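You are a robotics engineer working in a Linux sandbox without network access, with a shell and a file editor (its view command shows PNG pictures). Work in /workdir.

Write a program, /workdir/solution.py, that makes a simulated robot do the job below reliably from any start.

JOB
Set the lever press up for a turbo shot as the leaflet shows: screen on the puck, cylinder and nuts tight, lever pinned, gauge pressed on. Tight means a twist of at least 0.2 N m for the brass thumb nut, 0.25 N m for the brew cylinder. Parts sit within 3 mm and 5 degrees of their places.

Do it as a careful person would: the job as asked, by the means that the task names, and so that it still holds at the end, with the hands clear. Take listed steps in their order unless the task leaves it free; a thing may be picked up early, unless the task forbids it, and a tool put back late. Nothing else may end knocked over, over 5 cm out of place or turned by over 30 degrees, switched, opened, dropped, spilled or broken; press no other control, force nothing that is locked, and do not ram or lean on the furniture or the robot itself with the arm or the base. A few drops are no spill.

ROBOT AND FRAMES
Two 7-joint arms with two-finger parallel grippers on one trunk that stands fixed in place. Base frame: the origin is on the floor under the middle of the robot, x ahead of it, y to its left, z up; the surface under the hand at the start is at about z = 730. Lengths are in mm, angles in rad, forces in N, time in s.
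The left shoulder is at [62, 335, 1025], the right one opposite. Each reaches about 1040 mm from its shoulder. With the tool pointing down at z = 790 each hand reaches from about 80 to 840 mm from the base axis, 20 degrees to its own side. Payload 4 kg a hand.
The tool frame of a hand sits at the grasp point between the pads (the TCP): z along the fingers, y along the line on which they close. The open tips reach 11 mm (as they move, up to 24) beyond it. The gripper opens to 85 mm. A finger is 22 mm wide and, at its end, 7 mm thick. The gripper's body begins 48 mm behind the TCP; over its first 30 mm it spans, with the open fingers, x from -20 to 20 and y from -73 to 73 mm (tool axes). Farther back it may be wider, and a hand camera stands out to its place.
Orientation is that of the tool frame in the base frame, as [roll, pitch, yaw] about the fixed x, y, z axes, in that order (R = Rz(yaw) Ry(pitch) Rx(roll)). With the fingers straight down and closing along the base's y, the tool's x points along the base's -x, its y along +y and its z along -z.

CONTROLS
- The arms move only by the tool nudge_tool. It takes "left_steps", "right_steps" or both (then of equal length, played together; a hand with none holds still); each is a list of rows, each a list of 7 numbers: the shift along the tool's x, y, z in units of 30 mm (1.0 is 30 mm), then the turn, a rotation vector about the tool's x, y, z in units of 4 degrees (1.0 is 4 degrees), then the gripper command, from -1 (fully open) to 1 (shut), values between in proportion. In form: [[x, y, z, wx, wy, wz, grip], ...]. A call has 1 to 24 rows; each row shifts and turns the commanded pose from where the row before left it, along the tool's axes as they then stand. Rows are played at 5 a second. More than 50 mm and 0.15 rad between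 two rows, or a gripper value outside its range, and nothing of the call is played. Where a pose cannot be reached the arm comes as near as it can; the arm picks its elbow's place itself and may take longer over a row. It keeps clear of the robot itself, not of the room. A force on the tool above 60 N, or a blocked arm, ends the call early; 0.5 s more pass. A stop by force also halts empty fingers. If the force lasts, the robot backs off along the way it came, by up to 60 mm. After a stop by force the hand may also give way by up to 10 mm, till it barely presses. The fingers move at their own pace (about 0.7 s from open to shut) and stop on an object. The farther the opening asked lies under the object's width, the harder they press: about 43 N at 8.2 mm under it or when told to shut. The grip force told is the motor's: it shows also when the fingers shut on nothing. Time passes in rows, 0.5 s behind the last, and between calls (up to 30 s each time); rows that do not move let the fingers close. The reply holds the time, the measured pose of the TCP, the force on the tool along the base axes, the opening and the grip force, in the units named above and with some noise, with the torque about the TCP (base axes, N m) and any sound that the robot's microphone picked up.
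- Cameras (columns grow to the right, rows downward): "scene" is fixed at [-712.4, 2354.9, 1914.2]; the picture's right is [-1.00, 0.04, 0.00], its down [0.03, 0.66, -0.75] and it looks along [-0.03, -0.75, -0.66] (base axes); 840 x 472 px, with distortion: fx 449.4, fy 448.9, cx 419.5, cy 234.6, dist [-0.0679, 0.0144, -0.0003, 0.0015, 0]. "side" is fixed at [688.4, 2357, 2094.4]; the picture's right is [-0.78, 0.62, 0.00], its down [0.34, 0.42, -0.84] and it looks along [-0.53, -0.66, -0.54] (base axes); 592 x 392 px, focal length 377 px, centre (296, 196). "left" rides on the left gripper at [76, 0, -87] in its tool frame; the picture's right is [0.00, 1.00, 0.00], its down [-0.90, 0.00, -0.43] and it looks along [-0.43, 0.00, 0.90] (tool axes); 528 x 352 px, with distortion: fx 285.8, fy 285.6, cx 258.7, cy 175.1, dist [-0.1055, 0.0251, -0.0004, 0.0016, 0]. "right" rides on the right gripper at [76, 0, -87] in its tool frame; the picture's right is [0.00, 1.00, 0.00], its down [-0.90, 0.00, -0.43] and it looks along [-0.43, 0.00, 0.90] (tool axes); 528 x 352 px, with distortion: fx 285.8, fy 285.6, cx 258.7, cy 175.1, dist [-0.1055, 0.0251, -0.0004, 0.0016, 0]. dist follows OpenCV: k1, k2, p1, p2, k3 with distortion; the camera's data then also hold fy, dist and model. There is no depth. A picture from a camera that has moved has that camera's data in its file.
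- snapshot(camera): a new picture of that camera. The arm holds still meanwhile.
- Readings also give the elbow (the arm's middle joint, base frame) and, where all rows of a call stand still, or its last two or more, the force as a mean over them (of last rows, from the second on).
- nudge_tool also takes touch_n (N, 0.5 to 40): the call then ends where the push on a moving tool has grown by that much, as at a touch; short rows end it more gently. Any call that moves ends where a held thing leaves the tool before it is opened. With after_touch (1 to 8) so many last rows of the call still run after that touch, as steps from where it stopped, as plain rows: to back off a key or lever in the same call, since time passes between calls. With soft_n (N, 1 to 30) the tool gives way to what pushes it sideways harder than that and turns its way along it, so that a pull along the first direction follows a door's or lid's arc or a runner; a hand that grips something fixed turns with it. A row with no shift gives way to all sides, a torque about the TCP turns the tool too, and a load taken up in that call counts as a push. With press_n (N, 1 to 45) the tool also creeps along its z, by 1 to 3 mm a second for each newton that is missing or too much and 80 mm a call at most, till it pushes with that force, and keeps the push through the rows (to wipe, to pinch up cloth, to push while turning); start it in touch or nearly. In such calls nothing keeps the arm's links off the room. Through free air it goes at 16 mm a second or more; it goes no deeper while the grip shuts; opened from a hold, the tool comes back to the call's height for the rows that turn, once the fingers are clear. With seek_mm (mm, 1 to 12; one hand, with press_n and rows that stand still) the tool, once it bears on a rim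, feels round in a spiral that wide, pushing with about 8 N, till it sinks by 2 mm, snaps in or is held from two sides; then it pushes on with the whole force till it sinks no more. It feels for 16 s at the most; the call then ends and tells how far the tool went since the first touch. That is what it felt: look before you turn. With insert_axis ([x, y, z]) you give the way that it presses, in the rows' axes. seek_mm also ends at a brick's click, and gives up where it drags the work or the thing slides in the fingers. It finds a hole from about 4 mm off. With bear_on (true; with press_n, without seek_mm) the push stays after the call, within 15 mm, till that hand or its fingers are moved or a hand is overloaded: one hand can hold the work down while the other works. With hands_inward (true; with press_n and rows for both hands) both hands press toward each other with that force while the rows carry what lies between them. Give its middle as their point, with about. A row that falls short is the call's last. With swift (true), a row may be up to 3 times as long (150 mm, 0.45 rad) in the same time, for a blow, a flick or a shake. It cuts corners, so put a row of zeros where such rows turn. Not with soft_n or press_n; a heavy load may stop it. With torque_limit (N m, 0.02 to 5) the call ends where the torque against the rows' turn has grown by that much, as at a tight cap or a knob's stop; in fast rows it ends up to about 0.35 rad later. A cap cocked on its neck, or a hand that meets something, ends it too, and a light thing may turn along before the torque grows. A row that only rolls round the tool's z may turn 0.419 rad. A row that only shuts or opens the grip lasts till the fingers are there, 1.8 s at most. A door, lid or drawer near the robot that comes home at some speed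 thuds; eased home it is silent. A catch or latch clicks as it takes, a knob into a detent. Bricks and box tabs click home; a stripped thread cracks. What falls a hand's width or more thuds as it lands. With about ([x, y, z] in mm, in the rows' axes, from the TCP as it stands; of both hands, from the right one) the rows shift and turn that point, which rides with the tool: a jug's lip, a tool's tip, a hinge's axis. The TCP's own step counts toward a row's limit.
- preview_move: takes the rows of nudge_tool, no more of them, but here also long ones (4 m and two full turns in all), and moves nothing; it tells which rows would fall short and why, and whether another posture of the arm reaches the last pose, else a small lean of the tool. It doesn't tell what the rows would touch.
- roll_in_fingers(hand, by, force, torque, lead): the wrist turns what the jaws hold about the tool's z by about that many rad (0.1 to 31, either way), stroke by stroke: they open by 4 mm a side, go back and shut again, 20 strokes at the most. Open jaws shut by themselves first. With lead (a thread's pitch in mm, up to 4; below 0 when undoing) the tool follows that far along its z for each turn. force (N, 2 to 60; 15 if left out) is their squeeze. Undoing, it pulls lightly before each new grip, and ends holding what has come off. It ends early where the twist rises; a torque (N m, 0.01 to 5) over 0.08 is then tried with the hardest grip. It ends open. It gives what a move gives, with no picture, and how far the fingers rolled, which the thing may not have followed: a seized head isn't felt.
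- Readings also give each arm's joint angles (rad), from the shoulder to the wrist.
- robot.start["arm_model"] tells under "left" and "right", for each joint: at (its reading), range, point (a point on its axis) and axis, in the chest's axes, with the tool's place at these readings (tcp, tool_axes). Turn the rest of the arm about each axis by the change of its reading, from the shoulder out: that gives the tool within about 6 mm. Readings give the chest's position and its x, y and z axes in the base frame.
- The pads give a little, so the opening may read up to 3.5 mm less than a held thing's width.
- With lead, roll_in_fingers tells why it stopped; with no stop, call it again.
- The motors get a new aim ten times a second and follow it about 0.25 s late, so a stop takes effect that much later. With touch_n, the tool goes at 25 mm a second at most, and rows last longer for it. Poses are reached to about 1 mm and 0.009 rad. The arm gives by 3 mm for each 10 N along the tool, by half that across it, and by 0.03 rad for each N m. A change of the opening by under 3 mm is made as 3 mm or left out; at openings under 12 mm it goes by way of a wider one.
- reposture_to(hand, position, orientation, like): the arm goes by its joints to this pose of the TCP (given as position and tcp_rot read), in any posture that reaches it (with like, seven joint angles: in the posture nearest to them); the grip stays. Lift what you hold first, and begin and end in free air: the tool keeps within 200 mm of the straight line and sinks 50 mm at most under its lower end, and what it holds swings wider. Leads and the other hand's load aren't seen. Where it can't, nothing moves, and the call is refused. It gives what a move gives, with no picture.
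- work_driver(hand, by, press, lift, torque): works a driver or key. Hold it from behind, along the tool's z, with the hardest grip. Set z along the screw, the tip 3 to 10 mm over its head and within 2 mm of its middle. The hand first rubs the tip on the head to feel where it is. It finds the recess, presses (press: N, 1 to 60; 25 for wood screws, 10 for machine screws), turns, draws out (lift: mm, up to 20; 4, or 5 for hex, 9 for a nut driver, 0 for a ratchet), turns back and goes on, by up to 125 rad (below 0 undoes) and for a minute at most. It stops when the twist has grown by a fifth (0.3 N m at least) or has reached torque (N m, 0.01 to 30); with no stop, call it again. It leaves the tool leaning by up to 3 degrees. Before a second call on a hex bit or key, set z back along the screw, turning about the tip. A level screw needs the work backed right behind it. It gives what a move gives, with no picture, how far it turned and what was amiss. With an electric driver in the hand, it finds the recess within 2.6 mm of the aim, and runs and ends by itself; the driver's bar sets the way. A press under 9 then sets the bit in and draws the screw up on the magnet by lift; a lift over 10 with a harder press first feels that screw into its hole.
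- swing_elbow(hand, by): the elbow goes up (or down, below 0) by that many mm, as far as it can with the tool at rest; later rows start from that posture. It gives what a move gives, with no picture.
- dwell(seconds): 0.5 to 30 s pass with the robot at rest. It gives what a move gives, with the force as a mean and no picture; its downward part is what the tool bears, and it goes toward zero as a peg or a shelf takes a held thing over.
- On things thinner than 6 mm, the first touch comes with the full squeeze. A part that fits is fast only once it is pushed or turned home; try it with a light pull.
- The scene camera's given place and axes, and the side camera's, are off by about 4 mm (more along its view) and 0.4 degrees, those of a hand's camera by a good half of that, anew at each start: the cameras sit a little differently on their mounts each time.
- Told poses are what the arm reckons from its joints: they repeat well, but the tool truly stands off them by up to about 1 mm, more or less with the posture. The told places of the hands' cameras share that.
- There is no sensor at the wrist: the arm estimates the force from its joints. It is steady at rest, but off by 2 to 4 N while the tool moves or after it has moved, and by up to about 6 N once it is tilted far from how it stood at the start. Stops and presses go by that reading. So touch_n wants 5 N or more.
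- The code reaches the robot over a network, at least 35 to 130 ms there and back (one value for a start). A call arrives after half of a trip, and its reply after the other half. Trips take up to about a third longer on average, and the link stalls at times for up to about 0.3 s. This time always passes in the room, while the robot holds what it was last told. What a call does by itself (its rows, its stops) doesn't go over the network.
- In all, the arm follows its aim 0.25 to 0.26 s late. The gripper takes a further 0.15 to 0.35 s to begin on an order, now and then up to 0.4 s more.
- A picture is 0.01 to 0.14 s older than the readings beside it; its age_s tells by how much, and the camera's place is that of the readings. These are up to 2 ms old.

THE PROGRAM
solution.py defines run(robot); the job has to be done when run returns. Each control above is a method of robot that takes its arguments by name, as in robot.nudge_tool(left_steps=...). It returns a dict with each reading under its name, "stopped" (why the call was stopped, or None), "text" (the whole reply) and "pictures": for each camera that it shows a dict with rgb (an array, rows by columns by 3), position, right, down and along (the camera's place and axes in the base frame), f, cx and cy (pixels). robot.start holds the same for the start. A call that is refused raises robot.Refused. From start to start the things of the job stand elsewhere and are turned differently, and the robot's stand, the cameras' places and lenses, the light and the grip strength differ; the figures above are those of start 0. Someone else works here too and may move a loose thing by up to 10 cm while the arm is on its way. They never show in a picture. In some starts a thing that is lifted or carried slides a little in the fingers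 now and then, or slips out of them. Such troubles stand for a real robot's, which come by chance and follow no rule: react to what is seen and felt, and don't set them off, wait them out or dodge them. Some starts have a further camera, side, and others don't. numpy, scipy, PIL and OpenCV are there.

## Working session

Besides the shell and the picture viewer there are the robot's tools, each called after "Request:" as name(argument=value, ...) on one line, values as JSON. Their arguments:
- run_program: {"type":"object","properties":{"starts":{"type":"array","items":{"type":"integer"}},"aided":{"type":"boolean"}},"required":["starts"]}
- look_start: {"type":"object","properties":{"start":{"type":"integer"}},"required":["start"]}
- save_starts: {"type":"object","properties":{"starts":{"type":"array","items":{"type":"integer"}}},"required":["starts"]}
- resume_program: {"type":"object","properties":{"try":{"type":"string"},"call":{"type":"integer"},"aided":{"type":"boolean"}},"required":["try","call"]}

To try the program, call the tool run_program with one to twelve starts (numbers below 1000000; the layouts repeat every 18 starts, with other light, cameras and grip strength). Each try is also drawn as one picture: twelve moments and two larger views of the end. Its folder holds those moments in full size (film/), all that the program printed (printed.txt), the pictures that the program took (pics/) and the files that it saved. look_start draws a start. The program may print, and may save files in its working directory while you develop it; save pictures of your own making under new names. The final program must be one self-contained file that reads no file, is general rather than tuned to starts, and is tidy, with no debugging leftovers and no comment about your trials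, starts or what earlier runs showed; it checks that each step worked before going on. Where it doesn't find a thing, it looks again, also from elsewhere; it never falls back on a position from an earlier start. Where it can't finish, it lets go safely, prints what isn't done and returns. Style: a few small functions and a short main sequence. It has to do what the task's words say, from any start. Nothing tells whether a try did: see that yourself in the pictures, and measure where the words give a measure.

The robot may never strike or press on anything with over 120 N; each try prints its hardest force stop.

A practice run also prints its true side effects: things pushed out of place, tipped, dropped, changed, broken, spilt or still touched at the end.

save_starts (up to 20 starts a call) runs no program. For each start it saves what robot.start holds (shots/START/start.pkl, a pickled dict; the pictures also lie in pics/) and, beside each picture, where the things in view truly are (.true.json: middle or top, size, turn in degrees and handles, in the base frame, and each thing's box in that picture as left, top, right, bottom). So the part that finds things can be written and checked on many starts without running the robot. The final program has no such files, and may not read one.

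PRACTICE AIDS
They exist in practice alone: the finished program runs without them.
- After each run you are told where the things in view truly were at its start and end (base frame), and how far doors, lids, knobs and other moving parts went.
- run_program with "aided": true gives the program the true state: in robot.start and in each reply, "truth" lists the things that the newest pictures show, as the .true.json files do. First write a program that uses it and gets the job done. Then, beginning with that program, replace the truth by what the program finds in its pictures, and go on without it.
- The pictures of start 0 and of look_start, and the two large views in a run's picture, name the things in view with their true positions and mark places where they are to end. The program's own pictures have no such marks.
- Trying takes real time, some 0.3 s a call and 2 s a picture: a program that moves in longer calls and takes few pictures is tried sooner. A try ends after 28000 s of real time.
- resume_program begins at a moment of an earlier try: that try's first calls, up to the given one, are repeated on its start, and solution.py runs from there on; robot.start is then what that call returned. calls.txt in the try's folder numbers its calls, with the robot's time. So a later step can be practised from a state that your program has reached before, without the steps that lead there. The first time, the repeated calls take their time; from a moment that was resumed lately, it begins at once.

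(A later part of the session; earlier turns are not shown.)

```bash
cd /workdir && ls && wc -l src/*.py
```

```text
dev
pics
runs
shots
solution.py
src
start0
v
   78 src/a_base.py
  145 src/b_solid.py
  138 src/c_parts.py
  189 src/d_hand.py
  126 src/e_cell.py
  174 src/f_grasps.py
  217 src/g_view.py
  201 src/h_search.py
  179 src/i_look.py
  323 src/j_moves.py
  177 src/k_job.py
 1947 total
```

```bash
cd /workdir && cat src/k_job.py
```

```text
# ---------------------------------------------------------------- the job

Fitting = collections.namedtuple("Fitting", "height mate entry drop slack", defaults=(0, 0, 2.5))
Thread = collections.namedtuple("Thread", "depth turns torque play grasp")
FITTINGS = {"scale": Fitting(24, "base", 3, slack=0), "glass": Fitting(39, "base", slack=4),
            "pillar": Fitting(24, "base", 139), "bridge": Fitting(134, "base", 29), "nut": Fitting(153, "bridge", 10),
            "portafilter": Fitting(123.5, "bridge", 22), "basket": Fitting(146, "portafilter", 12, 8.5),
            "screen": Fitting(164, "basket", 0, 9.5, 4), "cylinder": Fitting(164.5, "portafilter", 5, slack=2),
            "piston": Fitting(173, "cylinder", 43), "lever": Fitting(240, "bridge", 19, slack=3),
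            "pin": Fitting(240, "bridge", 28), "gauge": Fitting(252.5, "piston", 6)}
THREADS = {"nut": Thread(7, 6, 0.2, 0, *grasps((0, 0, 3.5), 2.5, 27.3, spare=9)),
           "cylinder": Thread(4, 1, 0.25, 3.7, *grasps((0, 0, 46), 16, 57.4, spare=9))}


def part_for(cell, kind, seat):
    """The part of this kind that is in a seat, or else the one outside of the press that lies nearest to it."""
    parts = [part for part in cell.parts if part.kind == kind and (part.seat is None or gap(part.seat, seat)[0] < 20)]
    return min(parts, key=lambda part: np.inf if part.pose is None else gap(part.pose, cell["base"].pose @ seat)[0])


def seat_in_press(cell, part, seat):
    part.seat, part.pose = seat, cell["base"].pose @ seat


def confirm(cell, part, seat):
    """Sends the handier hand to look whether a part is in a seat."""
    seat_in_press(cell, part, seat)
    for hand in sorted(cell.hands, key=lambda hand: gap(hand.pose, part.pose)[0]):
        if viewpoint(cell, hand, part.frame[:3, 3], AROUND[::2], (60, 75), 200):
            return inspect(cell, hand, part)
    raise NoWay(f"no camera gets a view of the {part.kind}")


def press_home(cell, hand, part):
    """Presses on the middle of a part with the fingertips, harder and harder; returns whether it snapped on."""
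    hand.width, top = 16, at(*part.pose[:2, 3], part.top())
    poses = [top @ spin @ ry(lean) @ DOWN @ at(10 * np.sign(-lean), 0, -tip(16)) for spin in SPINS for lean in LEANS]
    goal = min(poses, key=lambda pose: (awkwardness(hand, [pose, pose @ at(z=-HOVER)]) or np.inf)
               + gap(hand.pose, pose)[1] / 200 + tilt(pose @ DOWN) / 30)
    cell.travel(hand, goal @ at(z=-HOVER))
    approach(hand, goal)
    for force in (20, 30, 38, 45):
        if "snap" not in hand.sounds:
            hand.press(DOWNWARD, force)
    hand.slide(goal @ at(z=-HOVER), 10)
    hand.grip(60)
    return "snap" in hand.sounds


def install(cell, kind, x=0, y=0):
    """Brings a part to its seat in the press, and checks that it sits there."""
    fitting, base = FITTINGS[kind], cell["base"]
    seat = at(x, y, fitting.height)
    part, place = part_for(cell, kind, seat), base.pose @ raised(seat, fitting.drop)
    if part.seat is not None or part.pose is None and part.fell_near(place):
        return confirm(cell, part, seat)
    plan = prepare(cell, part, alike(part, raised(place, 1), raised(place, fitting.entry + OVER_SEAT)))
    hand, held_seat = plan.hand, inv(base.pose) @ raised(plan.placed, -1)
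    take(cell, part, plan)
    hand.sounds = ""
    insert(cell, hand, held_seat, fitting)
    seat_in_press(cell, release(hand), seat)
    if kind == "gauge" and not press_home(cell, hand, part):
        part.seat = None
        raise Trouble("the gauge does not snap on")
    return inspect(cell, hand, part)


def screw_down(cell, kind, x=0):
    """Screws a part home, and checks that it has gone down."""
    thread, start = THREADS[kind], at(x, 0, FITTINGS[kind].height)
    part = part_for(cell, kind, start)
    seat_in_press(cell, part, raised(start, -thread.depth / 2))
    hand = tighten(cell, part, thread)
    seat_in_press(cell, part, raised(start, -thread.depth))
    inspect(cell, hand, part)


def clear_front(cell):
    """Moves the parts away that the portafilter's handle would cover."""
    for part in cell.loose():
        if part.kind != "portafilter" and under_handle(cell, part.frame[None, :3, 3]):
            move(cell, part)


def push_pin(cell, holder, pusher, seat):
    """Pushes the pin through the lever, which the other hand holds on the post."""
    for _ in range(3):
        holder.follow([holder.aim])
        place = align_lever(cell, holder, pusher) @ seat
        cell.travel(pusher, place @ at(y=-45) @ inv(pusher.hold))
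        refit_load(cell, pusher, [look(pusher)])
        if feel_in(pusher, place, FITTINGS["pin"], place[:3, 1]):
            return
    raise Trouble("the pin does not go through the hinge")


def hinge_lever(cell):
    """One hand holds the lever on the post while the other pushes the pin through both."""
    lever, pin = cell["lever"], cell["pin"]
    if pin.seat is not None:
        return confirm(cell, lever, HINGE @ DROOP)
    for part in (lever, pin):
        if part.pose is None:
            locate(cell, part)
    for_lever, for_pin = plan_hinge(cell)
    prepare(cell, lever, *for_lever)
    pin_plan = prepare(cell, pin, *for_pin)
    pusher, pin_seat = pin_plan.hand, inv(cell["base"].pose @ HINGE) @ pin_plan.placed
    take(cell, pin, pin_plan)
    cell.park(pusher)
    holder = cell.other(pusher)
    take(cell, lever, prepare(cell, lever, *for_lever))
    insert(cell, holder, HINGE, FITTINGS["lever"])
    try:
        push_pin(cell, holder, pusher, pin_seat)
    except Trouble:
        cell.park(pusher)
        holder.slide(raised(holder.aim, 50), 10)
        raise
    seat_in_press(cell, release(pusher), HINGE @ PIN_HOME)
    cell.park(pusher)
    seat_in_press(cell, release(holder), HINGE @ DROOP)
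    return inspect(cell, holder, lever)


def recover(cell):
    """Leaves both hands empty and out of the way."""
    for hand in sorted(cell.hands, key=lambda hand: (hand.load is not None, -gap(hand.pose, hand.home)[0])):
        if cell.clearance(hand, [hand.pose]) < 0:
            hand.slide(raised(hand.aim, 40), 5, touch_n=8)
        if hand.load:
            set_down(cell, hand)
        cell.park(hand)


def attempt(cell, step, *arguments):
    """Does a step, and tries again after any trouble."""
    for _ in range(9):
        try:
            recover(cell)
            step(cell, *arguments)
            return True
        except Trouble as trouble:
            print(f"Trouble: {trouble}.")
    return False


def get_ready(cell):
    """Finds the board and the base, and whatever else shows."""
    for kind in ("board", "base"):
        if cell[kind].pose is None:
            locate(cell, cell[kind])


STEPS = [("finding the parts", get_ready), ("scale", install, "scale", 0, -12), ("glass", install, "glass"),
         ("left pillar", install, "pillar", -ROD_X), ("right pillar", install, "pillar", ROD_X),
         ("bridge", install, "bridge"),
         ("left nut", install, "nut", -ROD_X), ("left nut tight", screw_down, "nut", -ROD_X),
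         ("right nut", install, "nut", ROD_X), ("right nut tight", screw_down, "nut", ROD_X),
         ("room for the handle", clear_front), ("portafilter", install, "portafilter"),
         ("basket", install, "basket"), ("screen", install, "screen"),
         ("cylinder", install, "cylinder"), ("cylinder tight", screw_down, "cylinder"),
         ("piston", install, "piston"), ("lever and pin", hinge_lever), ("gauge", install, "gauge")]


def run(robot):
    cell = Cell(robot)
    for hand in reversed(cell.hands):
        hand.reposture(hand.home)
    for index, (_, step, *arguments) in enumerate(STEPS):
        if not attempt(cell, step, *arguments):
            print("Not done:", ", ".join(name for name, *_ in STEPS[index:]))
            break
    attempt(cell, recover)
```

```bash
cd /workdir && cat src/j_moves.py
```

```text
# ---------------------------------------------------------------- taking and putting

def examine(cell, hand, part, hover):
    """Looks at a loose part from beside and from the hovering pose, and corrects its pose."""
    before, centre = part.frame, at(*part.frame[:3, 3])
    sides = [raised(centre @ rz(turn) @ inv(centre) @ hover, 40) for turn in (70, -70, 35, -35)]
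    sides = [pose for pose in sides if awkwardness(hand, [hover, pose]) and cell.clearance(hand, [pose]) > 15]
    views = []
    for pose in sides[:1] + [hover]:
        cell.travel(hand, pose)
        views.append(look(hand))
    merit = settle(part, views, cell.things(part), 2.5) / SURE[part.kind]
    if merit < 0.75 or merit < 0.96 and not part.studied:
        part.lose()
        raise Trouble(f"the {part.kind} is not as it was thought to lie")
    if part.kind == "gauge":
        read_needle(part, views)
    if gap(before, part.frame)[0] > 8 or gap(before, part.frame)[1] > 15:
        raise Trouble(f"the {part.kind} lies differently than it seemed")


def approach(hand, goal):
    """Brings the open fingers from their hovering pose to the goal, unless they touch something first."""
    hand.slide(goal @ at(z=-HOVER))
    hand.follow([goal @ at(z=-back) for back in (*range(HOVER - 5, 10, -5), *range(10, -1, -2), 0)], touch_n=7)
    return gap(hand.pose, goal)[0] < 3


def back_off(hand, opening):
    hand.grip(opening)
    hand.slide(hand.aim @ at(z=-HOVER), 15)


def close_on(hand, part, grasp, goal):
    """Brings the open fingers to the goal and shuts them on the part there; returns whether they hold it."""
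    if not approach(hand, goal) or abs(hand.grip(0) - grasp.width) > 2.2:
        back_off(hand, grasp.opening)
        return False
    off = (inv(hand.pose) @ goal)[:3, 3]
    hand.load, hand.grasp, hand.hold = part, grasp, at(off[0], 0, off[2]) @ inv(grasp.pose)
    return True


def take(cell, part, plan):
    """Grips a part as planned and lifts it."""
    hand, grasp = plan.hand, plan.grasp
    tool, hand.width = inv(part.pose) @ plan.taken @ grasp.pose, grasp.opening
    part.misses += 1
    examine(cell, hand, part, part.pose @ tool @ at(z=-HOVER))
    goal = part.pose @ tool
    if cell.clearance(hand, [goal], ignore=[part]) < -1:
        raise Trouble(f"there is no room to grip the {part.kind}")
    if not close_on(hand, part, grasp, goal):
        part.lose()
        raise Trouble(f"the fingers missed the {part.kind}")
    part.origin, part.misses = goal @ inv(grasp.pose), 0
    hand.slide(raised(hand.aim, 40), 12)


def hand_over(cell, hand):
    """Turns the load over by passing it to the other hand; returns the hand that has it then."""
    other, part = cell.other(hand), hand.load
    poses = [at(430, 0, 1160) @ rx(90 * hand.sign) @ spin for spin in SPINS]
    cell.park(other)
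    cell.travel(hand, max(poses, key=lambda pose: min(hand.ease(pose), 1) + (pose @ hand.hold)[2, 2] + pose[2, 0] / 4))
    refit_load(cell, hand, [look(hand)])
    plan = not other.load and improvise(cell, part)
    if plan:
        goal, other.width = plan.taken @ plan.grasp.pose, plan.grasp.opening
        cell.travel(other, goal @ at(z=-HOVER))
        if close_on(other, part, plan.grasp, goal):
            release(hand)
            hand, other = other, hand
        cell.park(other)
    return hand


def advance(hand, place, entry, way=DOWNWARD, beyond=4):
    """Moves the load on until it touches, slowly where it may meet a rim or its seat; returns what is left to go."""
    goal, backs = place @ inv(hand.hold), [entry + 7]
    while backs[-1] > -beyond:
        backs.append(max(backs[-1] - (5 if 12 < backs[-1] < entry - 5 else 2), -beyond))
    poses = [at(*-way * back) @ goal for back in backs]
    if not hand.slide(poses[0], 5, touch_n=7):
        hand.follow(poses, touch_n=6)
    return (place - hand.load.pose)[:3, 3] @ way


def feel_in(hand, place, fitting, way=DOWNWARD):
    """Brings the load into its seat, feeling for the way in where it meets a rim; draws back if that fails."""
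    left = advance(hand, place, fitting.entry, way, 0 if hand.load.kind == "lever" else 6)
    for _ in range(3):
        if left > fitting.slack:
            hand.press(way, 8, seek_mm=4)
            left, before = (place - hand.load.pose)[:3, 3] @ way, left
            if left > before - 1.5:
                break
    if not -4 < left < max(fitting.slack, 3):
        hand.slide(at(*-way * (fitting.entry + 20 - left)) @ hand.aim, 10)
        return False
    return True


def release(hand):
    part, hand.load = hand.load, None
    back_off(hand, hand.grasp.opening)
    return part


def set_down(cell, hand, suits=lambda: True):
    """Puts the load down at a free place, if possible at one that suits what is to come."""
    part, places = hand.load, list(itertools.islice(free_places(cell, hand), 150))

    def suited(place):
        part.pose = place
        return suits()

    for place in [*itertools.islice(filter(suited, places), 1), *places[:30:6], part.origin]:
        with contextlib.suppress(NoWay):
            hand.track_load()
            cell.travel(hand, raised(place, 35) @ inv(hand.hold))
            refit_load(cell, hand, [look(hand)])
            advance(hand, place, 3)
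            release(hand).pose = place
            break
    else:
        raise NoWay(f"there is no way to put down the {part.kind}")
    cell.park(hand)
    if part.leans:
        part.lose()


def move(cell, part, suits=lambda: True):
    """Takes a part however it lies and puts it down upright, or more nearly so."""
    plan = improvise(cell, part)
    if not plan:
        part.lose()
        raise Trouble(f"no hand can take the {part.kind} as it lies")
    take(cell, part, plan)
    set_down(cell, hand_over(cell, plan.hand) if tilt(least_tilted(part, plan.grasp)) > 12 else plan.hand, suits)


def prepare(cell, part, runs, hands=None, styles=None):
    """A plan to bring a part through one of these runs; if there is none, it is first put somewhere handier."""
    hands, styles = hands or cell.hands, styles or GRASPS[part.kind]
    planned = functools.partial(choose, cell, part, runs, hands, styles)
    for _ in range(3):
        if part.pose is None:
            locate(cell, part)
        plan = part.misses < 3 and planned()
        if plan:
            return plan
        if all(best_run(cell, hand, part, grasp, runs)[1] is None for grasp in styles for hand in hands):
            raise NoWay(f"no hand gets to the place of the {part.kind}")
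        move(cell, part, planned)
    raise Trouble(f"the {part.kind} does not lie handily yet")


def aim(cell, hand, seat, fitting):
    """Brings the load over its seat and measures both of them; returns the load's place."""
    base, point = cell["base"], np.array([*seat[:2, 3], fitting.height + fitting.entry])
    for _ in range(2):
        cell.travel(hand, raised(base.pose @ seat, fitting.entry + OVER_SEAT) @ inv(hand.hold))
        views = [look(hand)]
        refit_load(cell, hand, views)
        if refit_press(cell, views, point, cell[fitting.mate]):
            return base.pose @ seat
        cell.park(hand)
        locate_press(cell)
    raise Trouble("the press is not where it was")


def insert(cell, hand, seat, fitting):
    """Puts the load into its seat. A nut takes the thread only one way up, so it is turned over if it does not."""
    kind = hand.load.kind
    if not any(feel_in(hand, aim(cell, hand, seat, fitting), fitting) for _ in range(3)):
        if kind == "nut":
            set_down(cell, hand_over(cell, hand))
        raise Trouble(f"the {kind} does not go into its seat")


# ---------------------------------------------------------------- screwing

def widest_stroke(cell, hand, part, grasp):
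    """The widest turn about the part's axis that the open hand can make: its merit, its size and its first pose."""
    poses = [part.pose @ grasp.pose @ rz(angle) for angle in range(0, 360, 8)]
    free = [hand.ease(pose) > 0.2 and cell.clearance(hand, [pose], grasp.opening, [part], 3) > 2.5 for pose in poses]
    count, first = max((((free * 2)[i:] + [False]).index(False), i) for i in range(len(poses)))
    spare = max(count - 26, 0)
    sweep, start = 8 * (count - spare - 1), poses[(first + spare // 2) % len(poses)]
    return sweep + 30 * min(hand.ease(start @ rz(sweep / 2)), 2), sweep, start


def rolls(start, degrees):
    count = int(abs(degrees) / 23) + 1
    return [start @ rz(degrees * (i + 1) / count) for i in range(count)]


def roll(hand, degrees, **options):
    """Turns the tool about its own axis; returns how far it got and whether it was stopped."""
    start = hand.aim
    stopped = hand.follow(rolls(start, degrees), **options)
    return (heading(start) - heading(hand.pose) - degrees / 2 + 180) % 360 - 180 + degrees / 2, stopped


def regrip(hand, grasp, degrees):
    """Opens, turns back, shuts again and bears down a little."""
    poses = [hand.aim, raised(hand.aim, 1), *rolls(raised(hand.aim, 1), -degrees)]
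    hand.follow(poses + [poses[-1], raised(poses[-1], -1)], [grasp.opening] * len(poses) + [0, 0])
    return abs(hand["opening"] - grasp.width) < 3


def twist(hand, most, torque):
    """Turns on in small steps till the twist reads over this torque; returns how far that was, and whether it does."""
    twists = []
    for _ in range(int(most // 3)):
        roll(hand, 3)
        twists.append(hand["ft_torque"][2])
        if len(twists) >= 4 and np.mean(twists[-4:]) > torque + 0.2 * (len(twists) < 6):
            return 3 * len(twists), True
    return 3 * len(twists), False


def screw(hand, thread, grasp, sweep):
    """Turns the part between the open fingers, stroke by stroke; returns whether it came tight."""
    idle, total, angle, stopped, tight_at = [], 0, 0, None, -np.inf
    while total < 360 * (thread.turns + 2) and regrip(hand, grasp, angle):
        idle.append(hand["ft_torque"][2])
        if stopped:
            (angle, tight), stopped = twist(hand, min(sweep, 45), np.mean(idle) + thread.torque + 0.06), None
            if tight and (total > 360 * thread.turns - 30 or total < tight_at + 100):
                roll(hand, -thread.play)
                return True
            tight_at = total if tight else tight_at
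        else:
            angle, stopped = roll(hand, sweep, torque_limit=0.3)
        total += max(angle, 20)
    return False


def tighten(cell, part, thread):
    """Screws a part home that stands on its thread; returns the hand that did it."""
    grasp, base = thread.grasp, cell["base"]
    (_, sweep, start), hand = max(((widest_stroke(cell, hand, part, grasp), hand) for hand in cell.hands),
                                  key=lambda pair: pair[0][0])
    if sweep < 24:
        raise NoWay(f"there is no room to turn the {part.kind}")
    start, hand.width = inv(base.pose) @ start, grasp.opening
    cell.travel(hand, base.pose @ start @ at(z=-HOVER))
    refit_press(cell, [look(hand)], (inv(base.pose) @ part.frame)[:3, 3])
    tight = approach(hand, base.pose @ start) and screw(hand, thread, grasp, sweep)
    back_off(hand, grasp.opening)
    if not tight:
        raise Trouble(f"the {part.kind} does not come tight")
    return hand


# ---------------------------------------------------------------- lever and pin, with both hands

HINGE, PIN_HOME, DROOP = at(POST_X, 0, 240), at(y=-4), ry(1.5)


def room_between(hand, pose, other, other_pose):
    """Roughly the room between the two hands and between their arms."""
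    points = apply(inv(pose) @ other_pose, other.points(30))
    arms = nearest(hand.bones(pose), other.bones(other_pose)) - 120
    return min(distance(WRIST + fingers(36), points).min(), arms)


def plan_hinge(cell):
    """For lever and pin each the run of poses, the hand and the grasp, so that both hands have room at the hinge."""
    lever, pin, hinge = cell["lever"], cell["pin"], cell["base"].pose @ HINGE
    lever_run, options = [raised(hinge, 1), raised(hinge, 55)], []
    pin_runs = alike(pin, hinge @ PIN_HOME, hinge @ at(y=-50))

    def cost(part, hand, grasp, run):
        taking = best_run(cell, hand, part, grasp, alike(part, part.pose), 4)[0]
        return grasp.cost + taking + best_run(cell, hand, part, grasp, [run])[0]

    for hand in cell.hands:
        other = cell.other(hand)
        levers = [(cost(lever, hand, grasp, lever_run), grasp) for grasp in GRASPS["lever"]]
        pins = [(cost(pin, other, grasp, run), grasp, run) for grasp in GRASPS["pin"] for run in pin_runs
                if tilt(run[0] @ grasp.pose @ DOWN) < 62]
        for (first, grasp), (second, pin_grasp, run) in itertools.product(levers, pins):
            if first + second < np.inf:
                room = room_between(hand, hinge @ grasp.pose, other, run[0] @ pin_grasp.pose)
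                if room > 8:
                    options.append((first + second + max(45 - room, 0) / 12,
                                    ([lever_run], [hand], [grasp]), ([run], [other], [pin_grasp])))
    if not options:
        raise NoWay("the hands have no room together at the hinge")
    return min(options, key=lambda option: option[0])[1:]


def hinge_offset(cell, views):
    """Where the views show the post's hole, and the lever's pose relative to that."""
    base, bridge, lever = cell["base"], cell["bridge"], cell["lever"]
    if not refit_press(cell, views, HINGE[:3, 3], bridge):
        raise Trouble("the hinge cannot be seen")
    fit([bridge], views, base.pose @ HINGE, [0.7, 0.3, 1, 0.1, 0.2, 0.1], cell.things(bridge))
    hole = bridge.pose @ inv(bridge.seat) @ HINGE
    fit([lever], views, hole @ at(x=40), [2, 0.4, 2, 0.3, 2, 0.3], cell.things(lever))
    cell.move_press(base.pose)
    return hole, inv(hole) @ lever.pose


def align_lever(cell, holder, viewer):
    """Shifts the lever till the other hand's camera shows its hole before the post's; returns that hole's pose."""
    hinge = cell["base"].pose @ HINGE
    back = heading(hinge) + 90
    beside = apply(hinge, np.array([-45, 0, 0]))
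    if not viewpoint(cell, viewer, beside, [back, back - 20, back - 35, back + 15], [20, 30, 40, 50], 170):
        return hinge
    for _ in range(4):
        hole, off = hinge_offset(cell, [look(viewer)])
        if np.hypot(off[0, 3], off[2, 3]) < 0.5:
            break
        off = at(off[0, 3], 0, off[2, 3]) @ spun([0, rotvec(off)[1], 0])
        holder.follow(line(holder.aim, hole @ inv(off) @ inv(hole) @ holder.aim, 2))
    return hole
```

```bash
cd /workdir && cat src/a_base.py src/d_hand.py src/e_cell.py
```

```text
import collections
import contextlib
import copy
import functools
import itertools

import cv2
import numpy as np
from scipy.spatial.transform import Rotation


# ---------------------------------------------------------------- poses (4 x 4, mm)

def at(x=0.0, y=0.0, z=0.0):
    pose = np.eye(4)
    pose[:3, 3] = x, y, z
    return pose


def spun(rotvec):
    pose = np.eye(4)
    pose[:3, :3] = cv2.Rodrigues(np.asarray(rotvec, float))[0]
    return pose


def rx(deg):
    return spun([np.radians(deg), 0, 0])


def ry(deg):
    return spun([0, np.radians(deg), 0])


def rz(deg):
    return spun([0, 0, np.radians(deg)])


def inv(pose):
    return np.linalg.inv(pose)


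def apply(pose, points):
    return points @ pose[:3, :3].T + pose[:3, 3]


def unit(v):
    return v / np.maximum(np.linalg.norm(v, axis=-1, keepdims=True), 1e-9)


def nearest(points, others):
    return np.linalg.norm(points[:, None] - others, axis=2).min()


def rotvec(pose):
    return Rotation.from_matrix(pose[:3, :3]).as_rotvec()


def gap(a, b):
    """Distance (mm) and angle (degrees) between two poses."""
    return np.linalg.norm(a[:3, 3] - b[:3, 3]), np.degrees(np.linalg.norm(rotvec(inv(a) @ b)))


def between(a, b, share):
    pose = a @ spun(rotvec(inv(a) @ b) * share)
    pose[:3, 3] = a[:3, 3] + share * (b[:3, 3] - a[:3, 3])
    return pose


def raised(pose, mm):
    return at(z=mm) @ pose


def heading(pose):
    return np.degrees(np.arctan2(pose[1, 0], pose[0, 0]))


def tilt(pose):
    return np.degrees(np.arccos(np.clip(pose[2, 2], -1, 1)))


# ---------------------------------------------------------------- the arms

DOWN, DOWNWARD = ry(180), np.array([0, 0, -1.0])
TABLE_Z = 730


class Trouble(Exception):
    """A step did not work out."""


class NoWay(Trouble):
    """A move could not be planned; nothing has moved."""


def tip(width):
    """How far the fingertips reach beyond the TCP."""
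    return np.interp(width, [0, 15, 30, 45, 58, 72, 85], [23.9, 24.2, 23.5, 21.7, 19.2, 15.4, 10.6])


def fingers(width):
    end, y, solids = tip(width), width / 2, []
    for k in SIDES:
        solids += [block("hand", (-11, 11), sorted((k * y, k * (y + 7))), (end - 38, end)),
                   block("hand", (-8, 8), sorted((k * (y + 7), k * (y + 14))), (end - 38, end - 4)),
                   block("hand", (-19.5, 19.5), sorted((k * (y + 2), k * (y + 31))), (end - 62, end - 35))]
    return solids


WRIST = [block("hand", (-21, 21), (-73, 73), (-95, -48)), disc("hand", 42, -150, -88),
         block("hand", (-59, -30), (-18, 18), (-124, -78)), block("hand", (30, 102), (-18, 18), (-138, -76)),
         block("hand", (33, 77), (-52, 52), (-164, -136)), disc("hand", 52, -350, -150)]
WRIST_POINTS = np.vstack([solid.skin(10 if solid.lo > -200 else 20)[0] for solid in WRIST])


@functools.cache
def finger_points(width):
    return np.vstack([solid.skin(5)[0] for solid in fingers(width)])


def hand_points(width):
    return np.vstack([finger_points(round(width * 2) / 2), WRIST_POINTS])


def signed_angle(a, b, axis):
    return np.arctan2(np.cross(a, b) @ axis, a @ b)


class Hand:
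    """One arm: its readings, the pose it was last sent to, and what it holds."""

    def __init__(self, robot, side):
        self.robot, self.side, self.sign = robot, side, 1 if side == "left" else -1
        self.reading = robot.start
        model = robot.start["arm_model"][side]
        joints = np.array(model["point"])
        self.shoulder = np.array([*joints[0, :2], joints[1, 2]]) + robot.start["chest position"]
        self.links = np.linalg.norm(np.diff([*joints[1::2], model["tcp"]], axis=0), axis=1)
        self.aim, self.width = self.pose, 85.0
        self.load = self.hold = self.grasp = None
        self.sounds = ""
        self.mount, self.wood = MOUNT, None
        self.home = at(420, 560 * self.sign, 1080) @ rz(180) @ DOWN
        self.neighbour = self.bones(self.home) * [1, -1, 1]

    def __getitem__(self, name):
        return np.array(self.reading[f"{self.side}_{name}"])

    @property
    def pose(self):
        pose = at(*self["position"])
        pose[:3, :3] = Rotation.from_euler("xyz", self["tcp_rot"]).as_matrix()
        return pose

    def points(self, width=None):
        """The hand's surface in the tool's frame: with its load, which may slide, or empty and opened to a width."""
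        load = [apply(at(z=slid) @ self.hold, self.load.points) for slid in (0, 15) if self.load and width is None]
        width = max(float(self["opening"]), self.width) if width is None else width
        return np.vstack([hand_points(width), *load])

    def posture(self, pose):
        """The wrist's distance from the shoulder, and the elbow-up joint angles for a tool pose."""
        upper, fore, last = self.links
        wrist = pose[:3, 3] - last * pose[:3, 2] - self.shoulder
        span = np.linalg.norm(wrist)
        d = np.clip(span, abs(upper - fore) + 1, upper + fore - 1)
        turn = np.arctan2(wrist[1], wrist[0])
        lift = np.arccos(wrist[2] / span) - np.arccos((upper**2 + d**2 - fore**2) / (2 * upper * d))
        bend = np.pi - np.arccos((upper**2 + fore**2 - d**2) / (2 * upper * fore))
        arm = spun([0, 0, turn]) @ spun([0, lift + bend, 0])
        hinge = unit(np.cross(arm[:3, 2], pose[:3, 2]))
        return span, np.array([-self.sign * turn, lift, 0, bend,
                               self.sign * signed_angle(arm[:3, 1], hinge, arm[:3, 2]),
                               np.arccos(np.clip(arm[:3, 2] @ pose[:3, 2], -1, 1)),
                               self.sign * signed_angle(-hinge, pose[:3, 1], pose[:3, 2])])

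    def joints(self, q):
        """The frames of the elbow, the wrist and the tool at these joint angles."""
        upper, fore, last = self.links
        elbow = at(*self.shoulder) @ spun([0, 0, -self.sign * q[0]]) @ spun([0, q[1], 0]) @ at(z=upper)
        wrist = elbow @ spun([0, q[3], 0]) @ at(z=fore) @ spun([0, 0, self.sign * q[4]]) @ spun([0, q[5], 0])
        return elbow, wrist, wrist @ spun([0, 0, self.sign * q[6] + np.pi]) @ at(z=last)

    def bones(self, pose):
        """Points along the arm, from the shoulder to near the gripper."""
        elbow, wrist, tool = self.joints(self.posture(pose)[1])
        corners = self.shoulder, elbow[:3, 3], wrist[:3, 3], (tool @ at(z=-200))[:3, 3]
        return np.vstack([np.linspace(a, b, 7) for a, b in itertools.pairwise(corners)])

    def ease(self, pose):
        """How comfortably the arm reaches a pose: 1 or more is easy, below 0 is out of reach."""
        span, q = self.posture(pose)
        wrist = pose[:3, 3] - np.outer([self.links[2], 200, 100], pose[:3, 2])
        return min((722 - span) / 40, (span - 246) / 30, (1.98 - q[5]) / 0.2, (q[5] - 0.08) / 0.15,
                   (2.95 - abs(q[6])) / 0.5, (2.2 - abs(q[4])) / 0.4, (2.4 - abs(q[0])) / 0.4,
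                   (nearest(wrist, self.neighbour) - 140) / 60,
                   (wrist[0, 0] - 40 - 0.4 * max(-self.sign * wrist[0, 1] - 100, 0)) / 60)

    def call(self, control, **arguments):
        try:
            self.reading = getattr(self.robot, control)(**arguments)
        except self.robot.Refused as refusal:
            self.aim = self.pose
            raise Trouble(f"the {self.side} arm refused a move ({refusal})") from None
        self.sounds += self.reading.get("heard") or ""
        return self.reading["stopped"]

    def track_load(self):
        self.load.pose = self.pose @ self.hold
        if self["opening"] < 3 or "left the tool" in (self.reading["stopped"] or ""):
            part, self.load = self.load, None
            part.over = part.pose[:2, 3]
            part.lose()
            raise Trouble(f"the {part.kind} slipped out of the fingers")

    def follow(self, poses, widths=None, **options):
        """Sends the tool through the poses, a row each; returns why it was stopped, or None."""
        steps = list(zip(poses, widths or [self.width] * len(poses)))
        for first in range(0, len(steps), 24):
            rows = []
            for pose, self.width in steps[first:first + 24]:
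                step, self.aim = inv(self.aim) @ pose, pose
                row = [*step[:3, 3] / 30, *np.degrees(rotvec(step)) / 4, 1 - 2 * self.width / 85]
                rows.append(np.round(row, 6).tolist())
            stopped = self.call("nudge_tool", **{f"{self.side}_steps": rows}, **options)
            led = stopped or "press_n" in options or gap(self.aim, self.pose)[0] > 12
            self.aim = between(self.aim, self.pose, 1 if led else 0.5)
            if self.load:
                self.track_load()
            if led:
                return stopped
        return None

    def slide(self, goal, pace=25, **options):
        return self.follow(line(self.aim, goal, pace), **options)

    def grip(self, width):
        self.follow([self.aim], [width])
        return float(self["opening"])

    def press(self, direction, force, **options):
        """Pushes along a direction of the base frame."""
        axis = self.aim[:3, :3].T @ direction
        return self.follow([self.aim] * 3, press_n=force, insert_axis=axis.tolist(), **options)

    def reposture(self, pose):
        self.call("reposture_to", hand=self.side, position=pose[:3, 3].tolist(),
                  orientation=Rotation.from_matrix(pose[:3, :3]).as_euler("xyz").tolist(),
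                  like=self.posture(pose)[1].tolist())
        self.aim = self.pose

    def route(self, a, b, pace):
        """Poses from a to b: on the straight line if the arm can follow that, or else as its joints swing."""
        poses = line(a, b, pace)
        angles = np.array([self.posture(pose)[1] for pose in [a] + poses])
        if (np.abs(np.diff(angles, axis=0)).max() < 0.5
                and min(map(self.ease, poses)) >= min(self.ease(a), self.ease(b), 0.3) - 0.02):
            return poses
        for count in itertools.count(len(poses), 2):
            poses = [a] + [self.joints(q)[2] for q in np.linspace(angles[0], angles[-1], count + 1)[1:-1]] + [b]
            if all(len(line(*pair, pace)) == 1 for pair in itertools.pairwise(poses)):
                return poses[1:]


def line(a, b, pace):
    """Poses from a to b, at most pace mm and 8 degrees apart."""
    count = int(max(np.divide(gap(a, b), (pace, 8)))) + 1
    return [between(a, b, (i + 1) / count) for i in range(count)]


# ---------------------------------------------------------------- moving among the parts

KINDS = ("board base bridge cylinder basket scale portafilter lever pillar pillar screen piston gauge nut nut pin "
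         "glass leaflet").split()
OVER_LOOSE_PARTS, OVER_SEAT, HOVER = 875, 36, 50


def find_corners(ends, heights, reachable, free):
    """Corners of a free way between two poses: direct, over one of these heights, or by random steps from both."""
    if free(*ends):
        return ends
    random, trees = np.random.default_rng(0), [[[end]] for end in ends]
    for count in range(1200):
        own, others = trees[count % 2], trees[1 - count % 2]
        if count < 2 * len(heights):
            path = own[0]
            corner = raised(path[0], max(heights[count // 2] - path[0][2, 3], 0))
        else:
            path, size = own[random.integers(len(own))], random.uniform(0.2, 1.5)
            corner = at(*size * random.normal((0, 0, 50), 50)) @ path[-1] @ spun(size * random.normal(0, (0.15, 0.15, 0.4)))
        if reachable(corner) and free(path[-1], corner):
            own.append(path + [corner])
            for other in sorted(others, key=lambda other: sum(gap(other[-1], corner)) - other[-1][2, 3])[:2]:
                if free(corner, other[-1]):
                    return shortened((own[-1] + other[::-1])[::-1 if count % 2 else 1], free)
    return None


def shortened(corners, free):
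    """The same way without the corners that it can do without."""
    if len(corners) <= 2:
        return corners
    furthest = next((i for i in range(len(corners) - 1, 1, -1) if free(corners[0], corners[i])), 1)
    return corners[:1] + shortened(corners[furthest:], free)


class Cell:
    """The robot's two hands and all that is known of the things around them."""

    def __init__(self, robot):
        self.hands = [Hand(robot, "left"), Hand(robot, "right")]
        self.parts = [Part(kind) for kind in KINDS]
        self["base"].seat = np.eye(4)
        self.random = np.random.default_rng(0)

    def __getitem__(self, kind):
        return next(part for part in self.parts if part.kind == kind)

    def other(self, hand):
        return self.hands[hand is self.hands[0]]

    def things(self, *but):
        return [part for part in self.parts if part.pose is not None and part not in but]

    def loose(self):
        """The parts that are known to lie about."""
        held = [hand.load for hand in self.hands]
        return [part for part in self.things(*held) if part.seat is None and part.kind not in FIXTURES]

    def press(self):
        """The base and the parts that sit on it."""
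        return [part for part in self.parts if part.seat is not None]

    def move_press(self, pose):
        for part in self.press():
            part.pose = pose @ part.seat

    def clearance(self, hand, poses, width=None, ignore=(), enough=25.0):
        """The room left around the hand at these poses: as it is now, or empty and opened to a width."""
        own = hand.points(width)
        points = np.vstack([apply(pose, own) for pose in poses])
        room = min(points[:, 2].min() - TABLE_Z, enough)
        other = self.other(hand)
        near = apply(inv(other.pose), points)
        near = near[np.hypot(near[:, 0], near[:, 1]) < 140]
        if len(near):
            room = min(room, distance(WRIST + fingers(float(other["opening"])), near).min() - 3)
        for part in self.things(hand.load, *ignore):
            room = min(room, part.clearance(points[points[:, 2] < part.top() + enough], enough))
        return room

    def way(self, hand, goal, pace):
        """Poses that lead to the goal, keep clear of everything, and stay above all loose parts in between."""
        ends, own = (hand.aim, goal), hand.points()
        rooms = np.array([self.clearance(hand, [end]) for end in ends])
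        lows = np.array([apply(end, own)[:, 2].min() for end in ends])
        other = self.other(hand).bones(self.other(hand).pose)
        apart = min(140, *(nearest(hand.bones(end), other) - 10 for end in ends))
        if rooms[1] < 0.5 or nearest(hand.bones(goal), other) < 110:
            raise NoWay(f"the {hand.side} hand has no room at its goal")

        def safe(pose):
            away = (pose - ends)[:, :3, 3]
            floor = min(OVER_LOOSE_PARTS, *(lows - 10 + 2 * np.maximum(np.hypot(away[:, 0], away[:, 1]) - 50, 0)))
            away = np.linalg.norm(away, axis=1)
            need = min(15, *np.maximum(rooms - 1.5 + away / 30, np.minimum(rooms - 1.5 + away / 4, 0)))
            return (apply(pose, own)[:, 2].min() > floor - 1 and nearest(hand.bones(pose), other) > apart
                    and self.clearance(hand, [pose], enough=max(need, 1)) >= need)

        def free(a, b):
            poses = hand.route(a, b, pace / 2)
            return all(safe(pose) for first in (2, 0, 1, 3) for pose in poses[first::4])

        heights = [OVER_LOOSE_PARTS + max(end[2, 3] - low for end, low in zip(ends, lows)) + mm for mm in range(0, 400, 40)]
        corners = find_corners(ends, heights, lambda pose: hand.ease(pose) > min(0.1, *map(hand.ease, ends)), free)
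        if corners is None:
            raise NoWay(f"the {hand.side} hand finds no free way")
        return [pose for a, b in itertools.pairwise(corners) for pose in hand.route(a, b, pace) + [b]]

    def travel(self, hand, goal, again=True):
        stopped = hand.follow(self.way(hand, goal, 32 if hand.load else 45))
        if not stopped and gap(hand.pose, goal)[0] > 4 and again:
            self.travel(hand, hand.home, False)
            hand.reposture(hand.home)
            self.travel(hand, goal, False)
        elif stopped or gap(hand.pose, goal)[0] > (200 if goal is hand.home else 5):
            raise Trouble(f"the {hand.side} hand did not arrive ({stopped})")

    def park(self, hand):
        """Takes the hand out of the way, and its arm back into the plain posture."""
        if gap(hand.pose, hand.home)[0] > 10:
            self.travel(hand, hand.home)
        if not hand.load and np.abs(hand["joint angles"] - hand.posture(hand.home)[1]).max() > 0.4:
            hand.reposture(hand.home)
```

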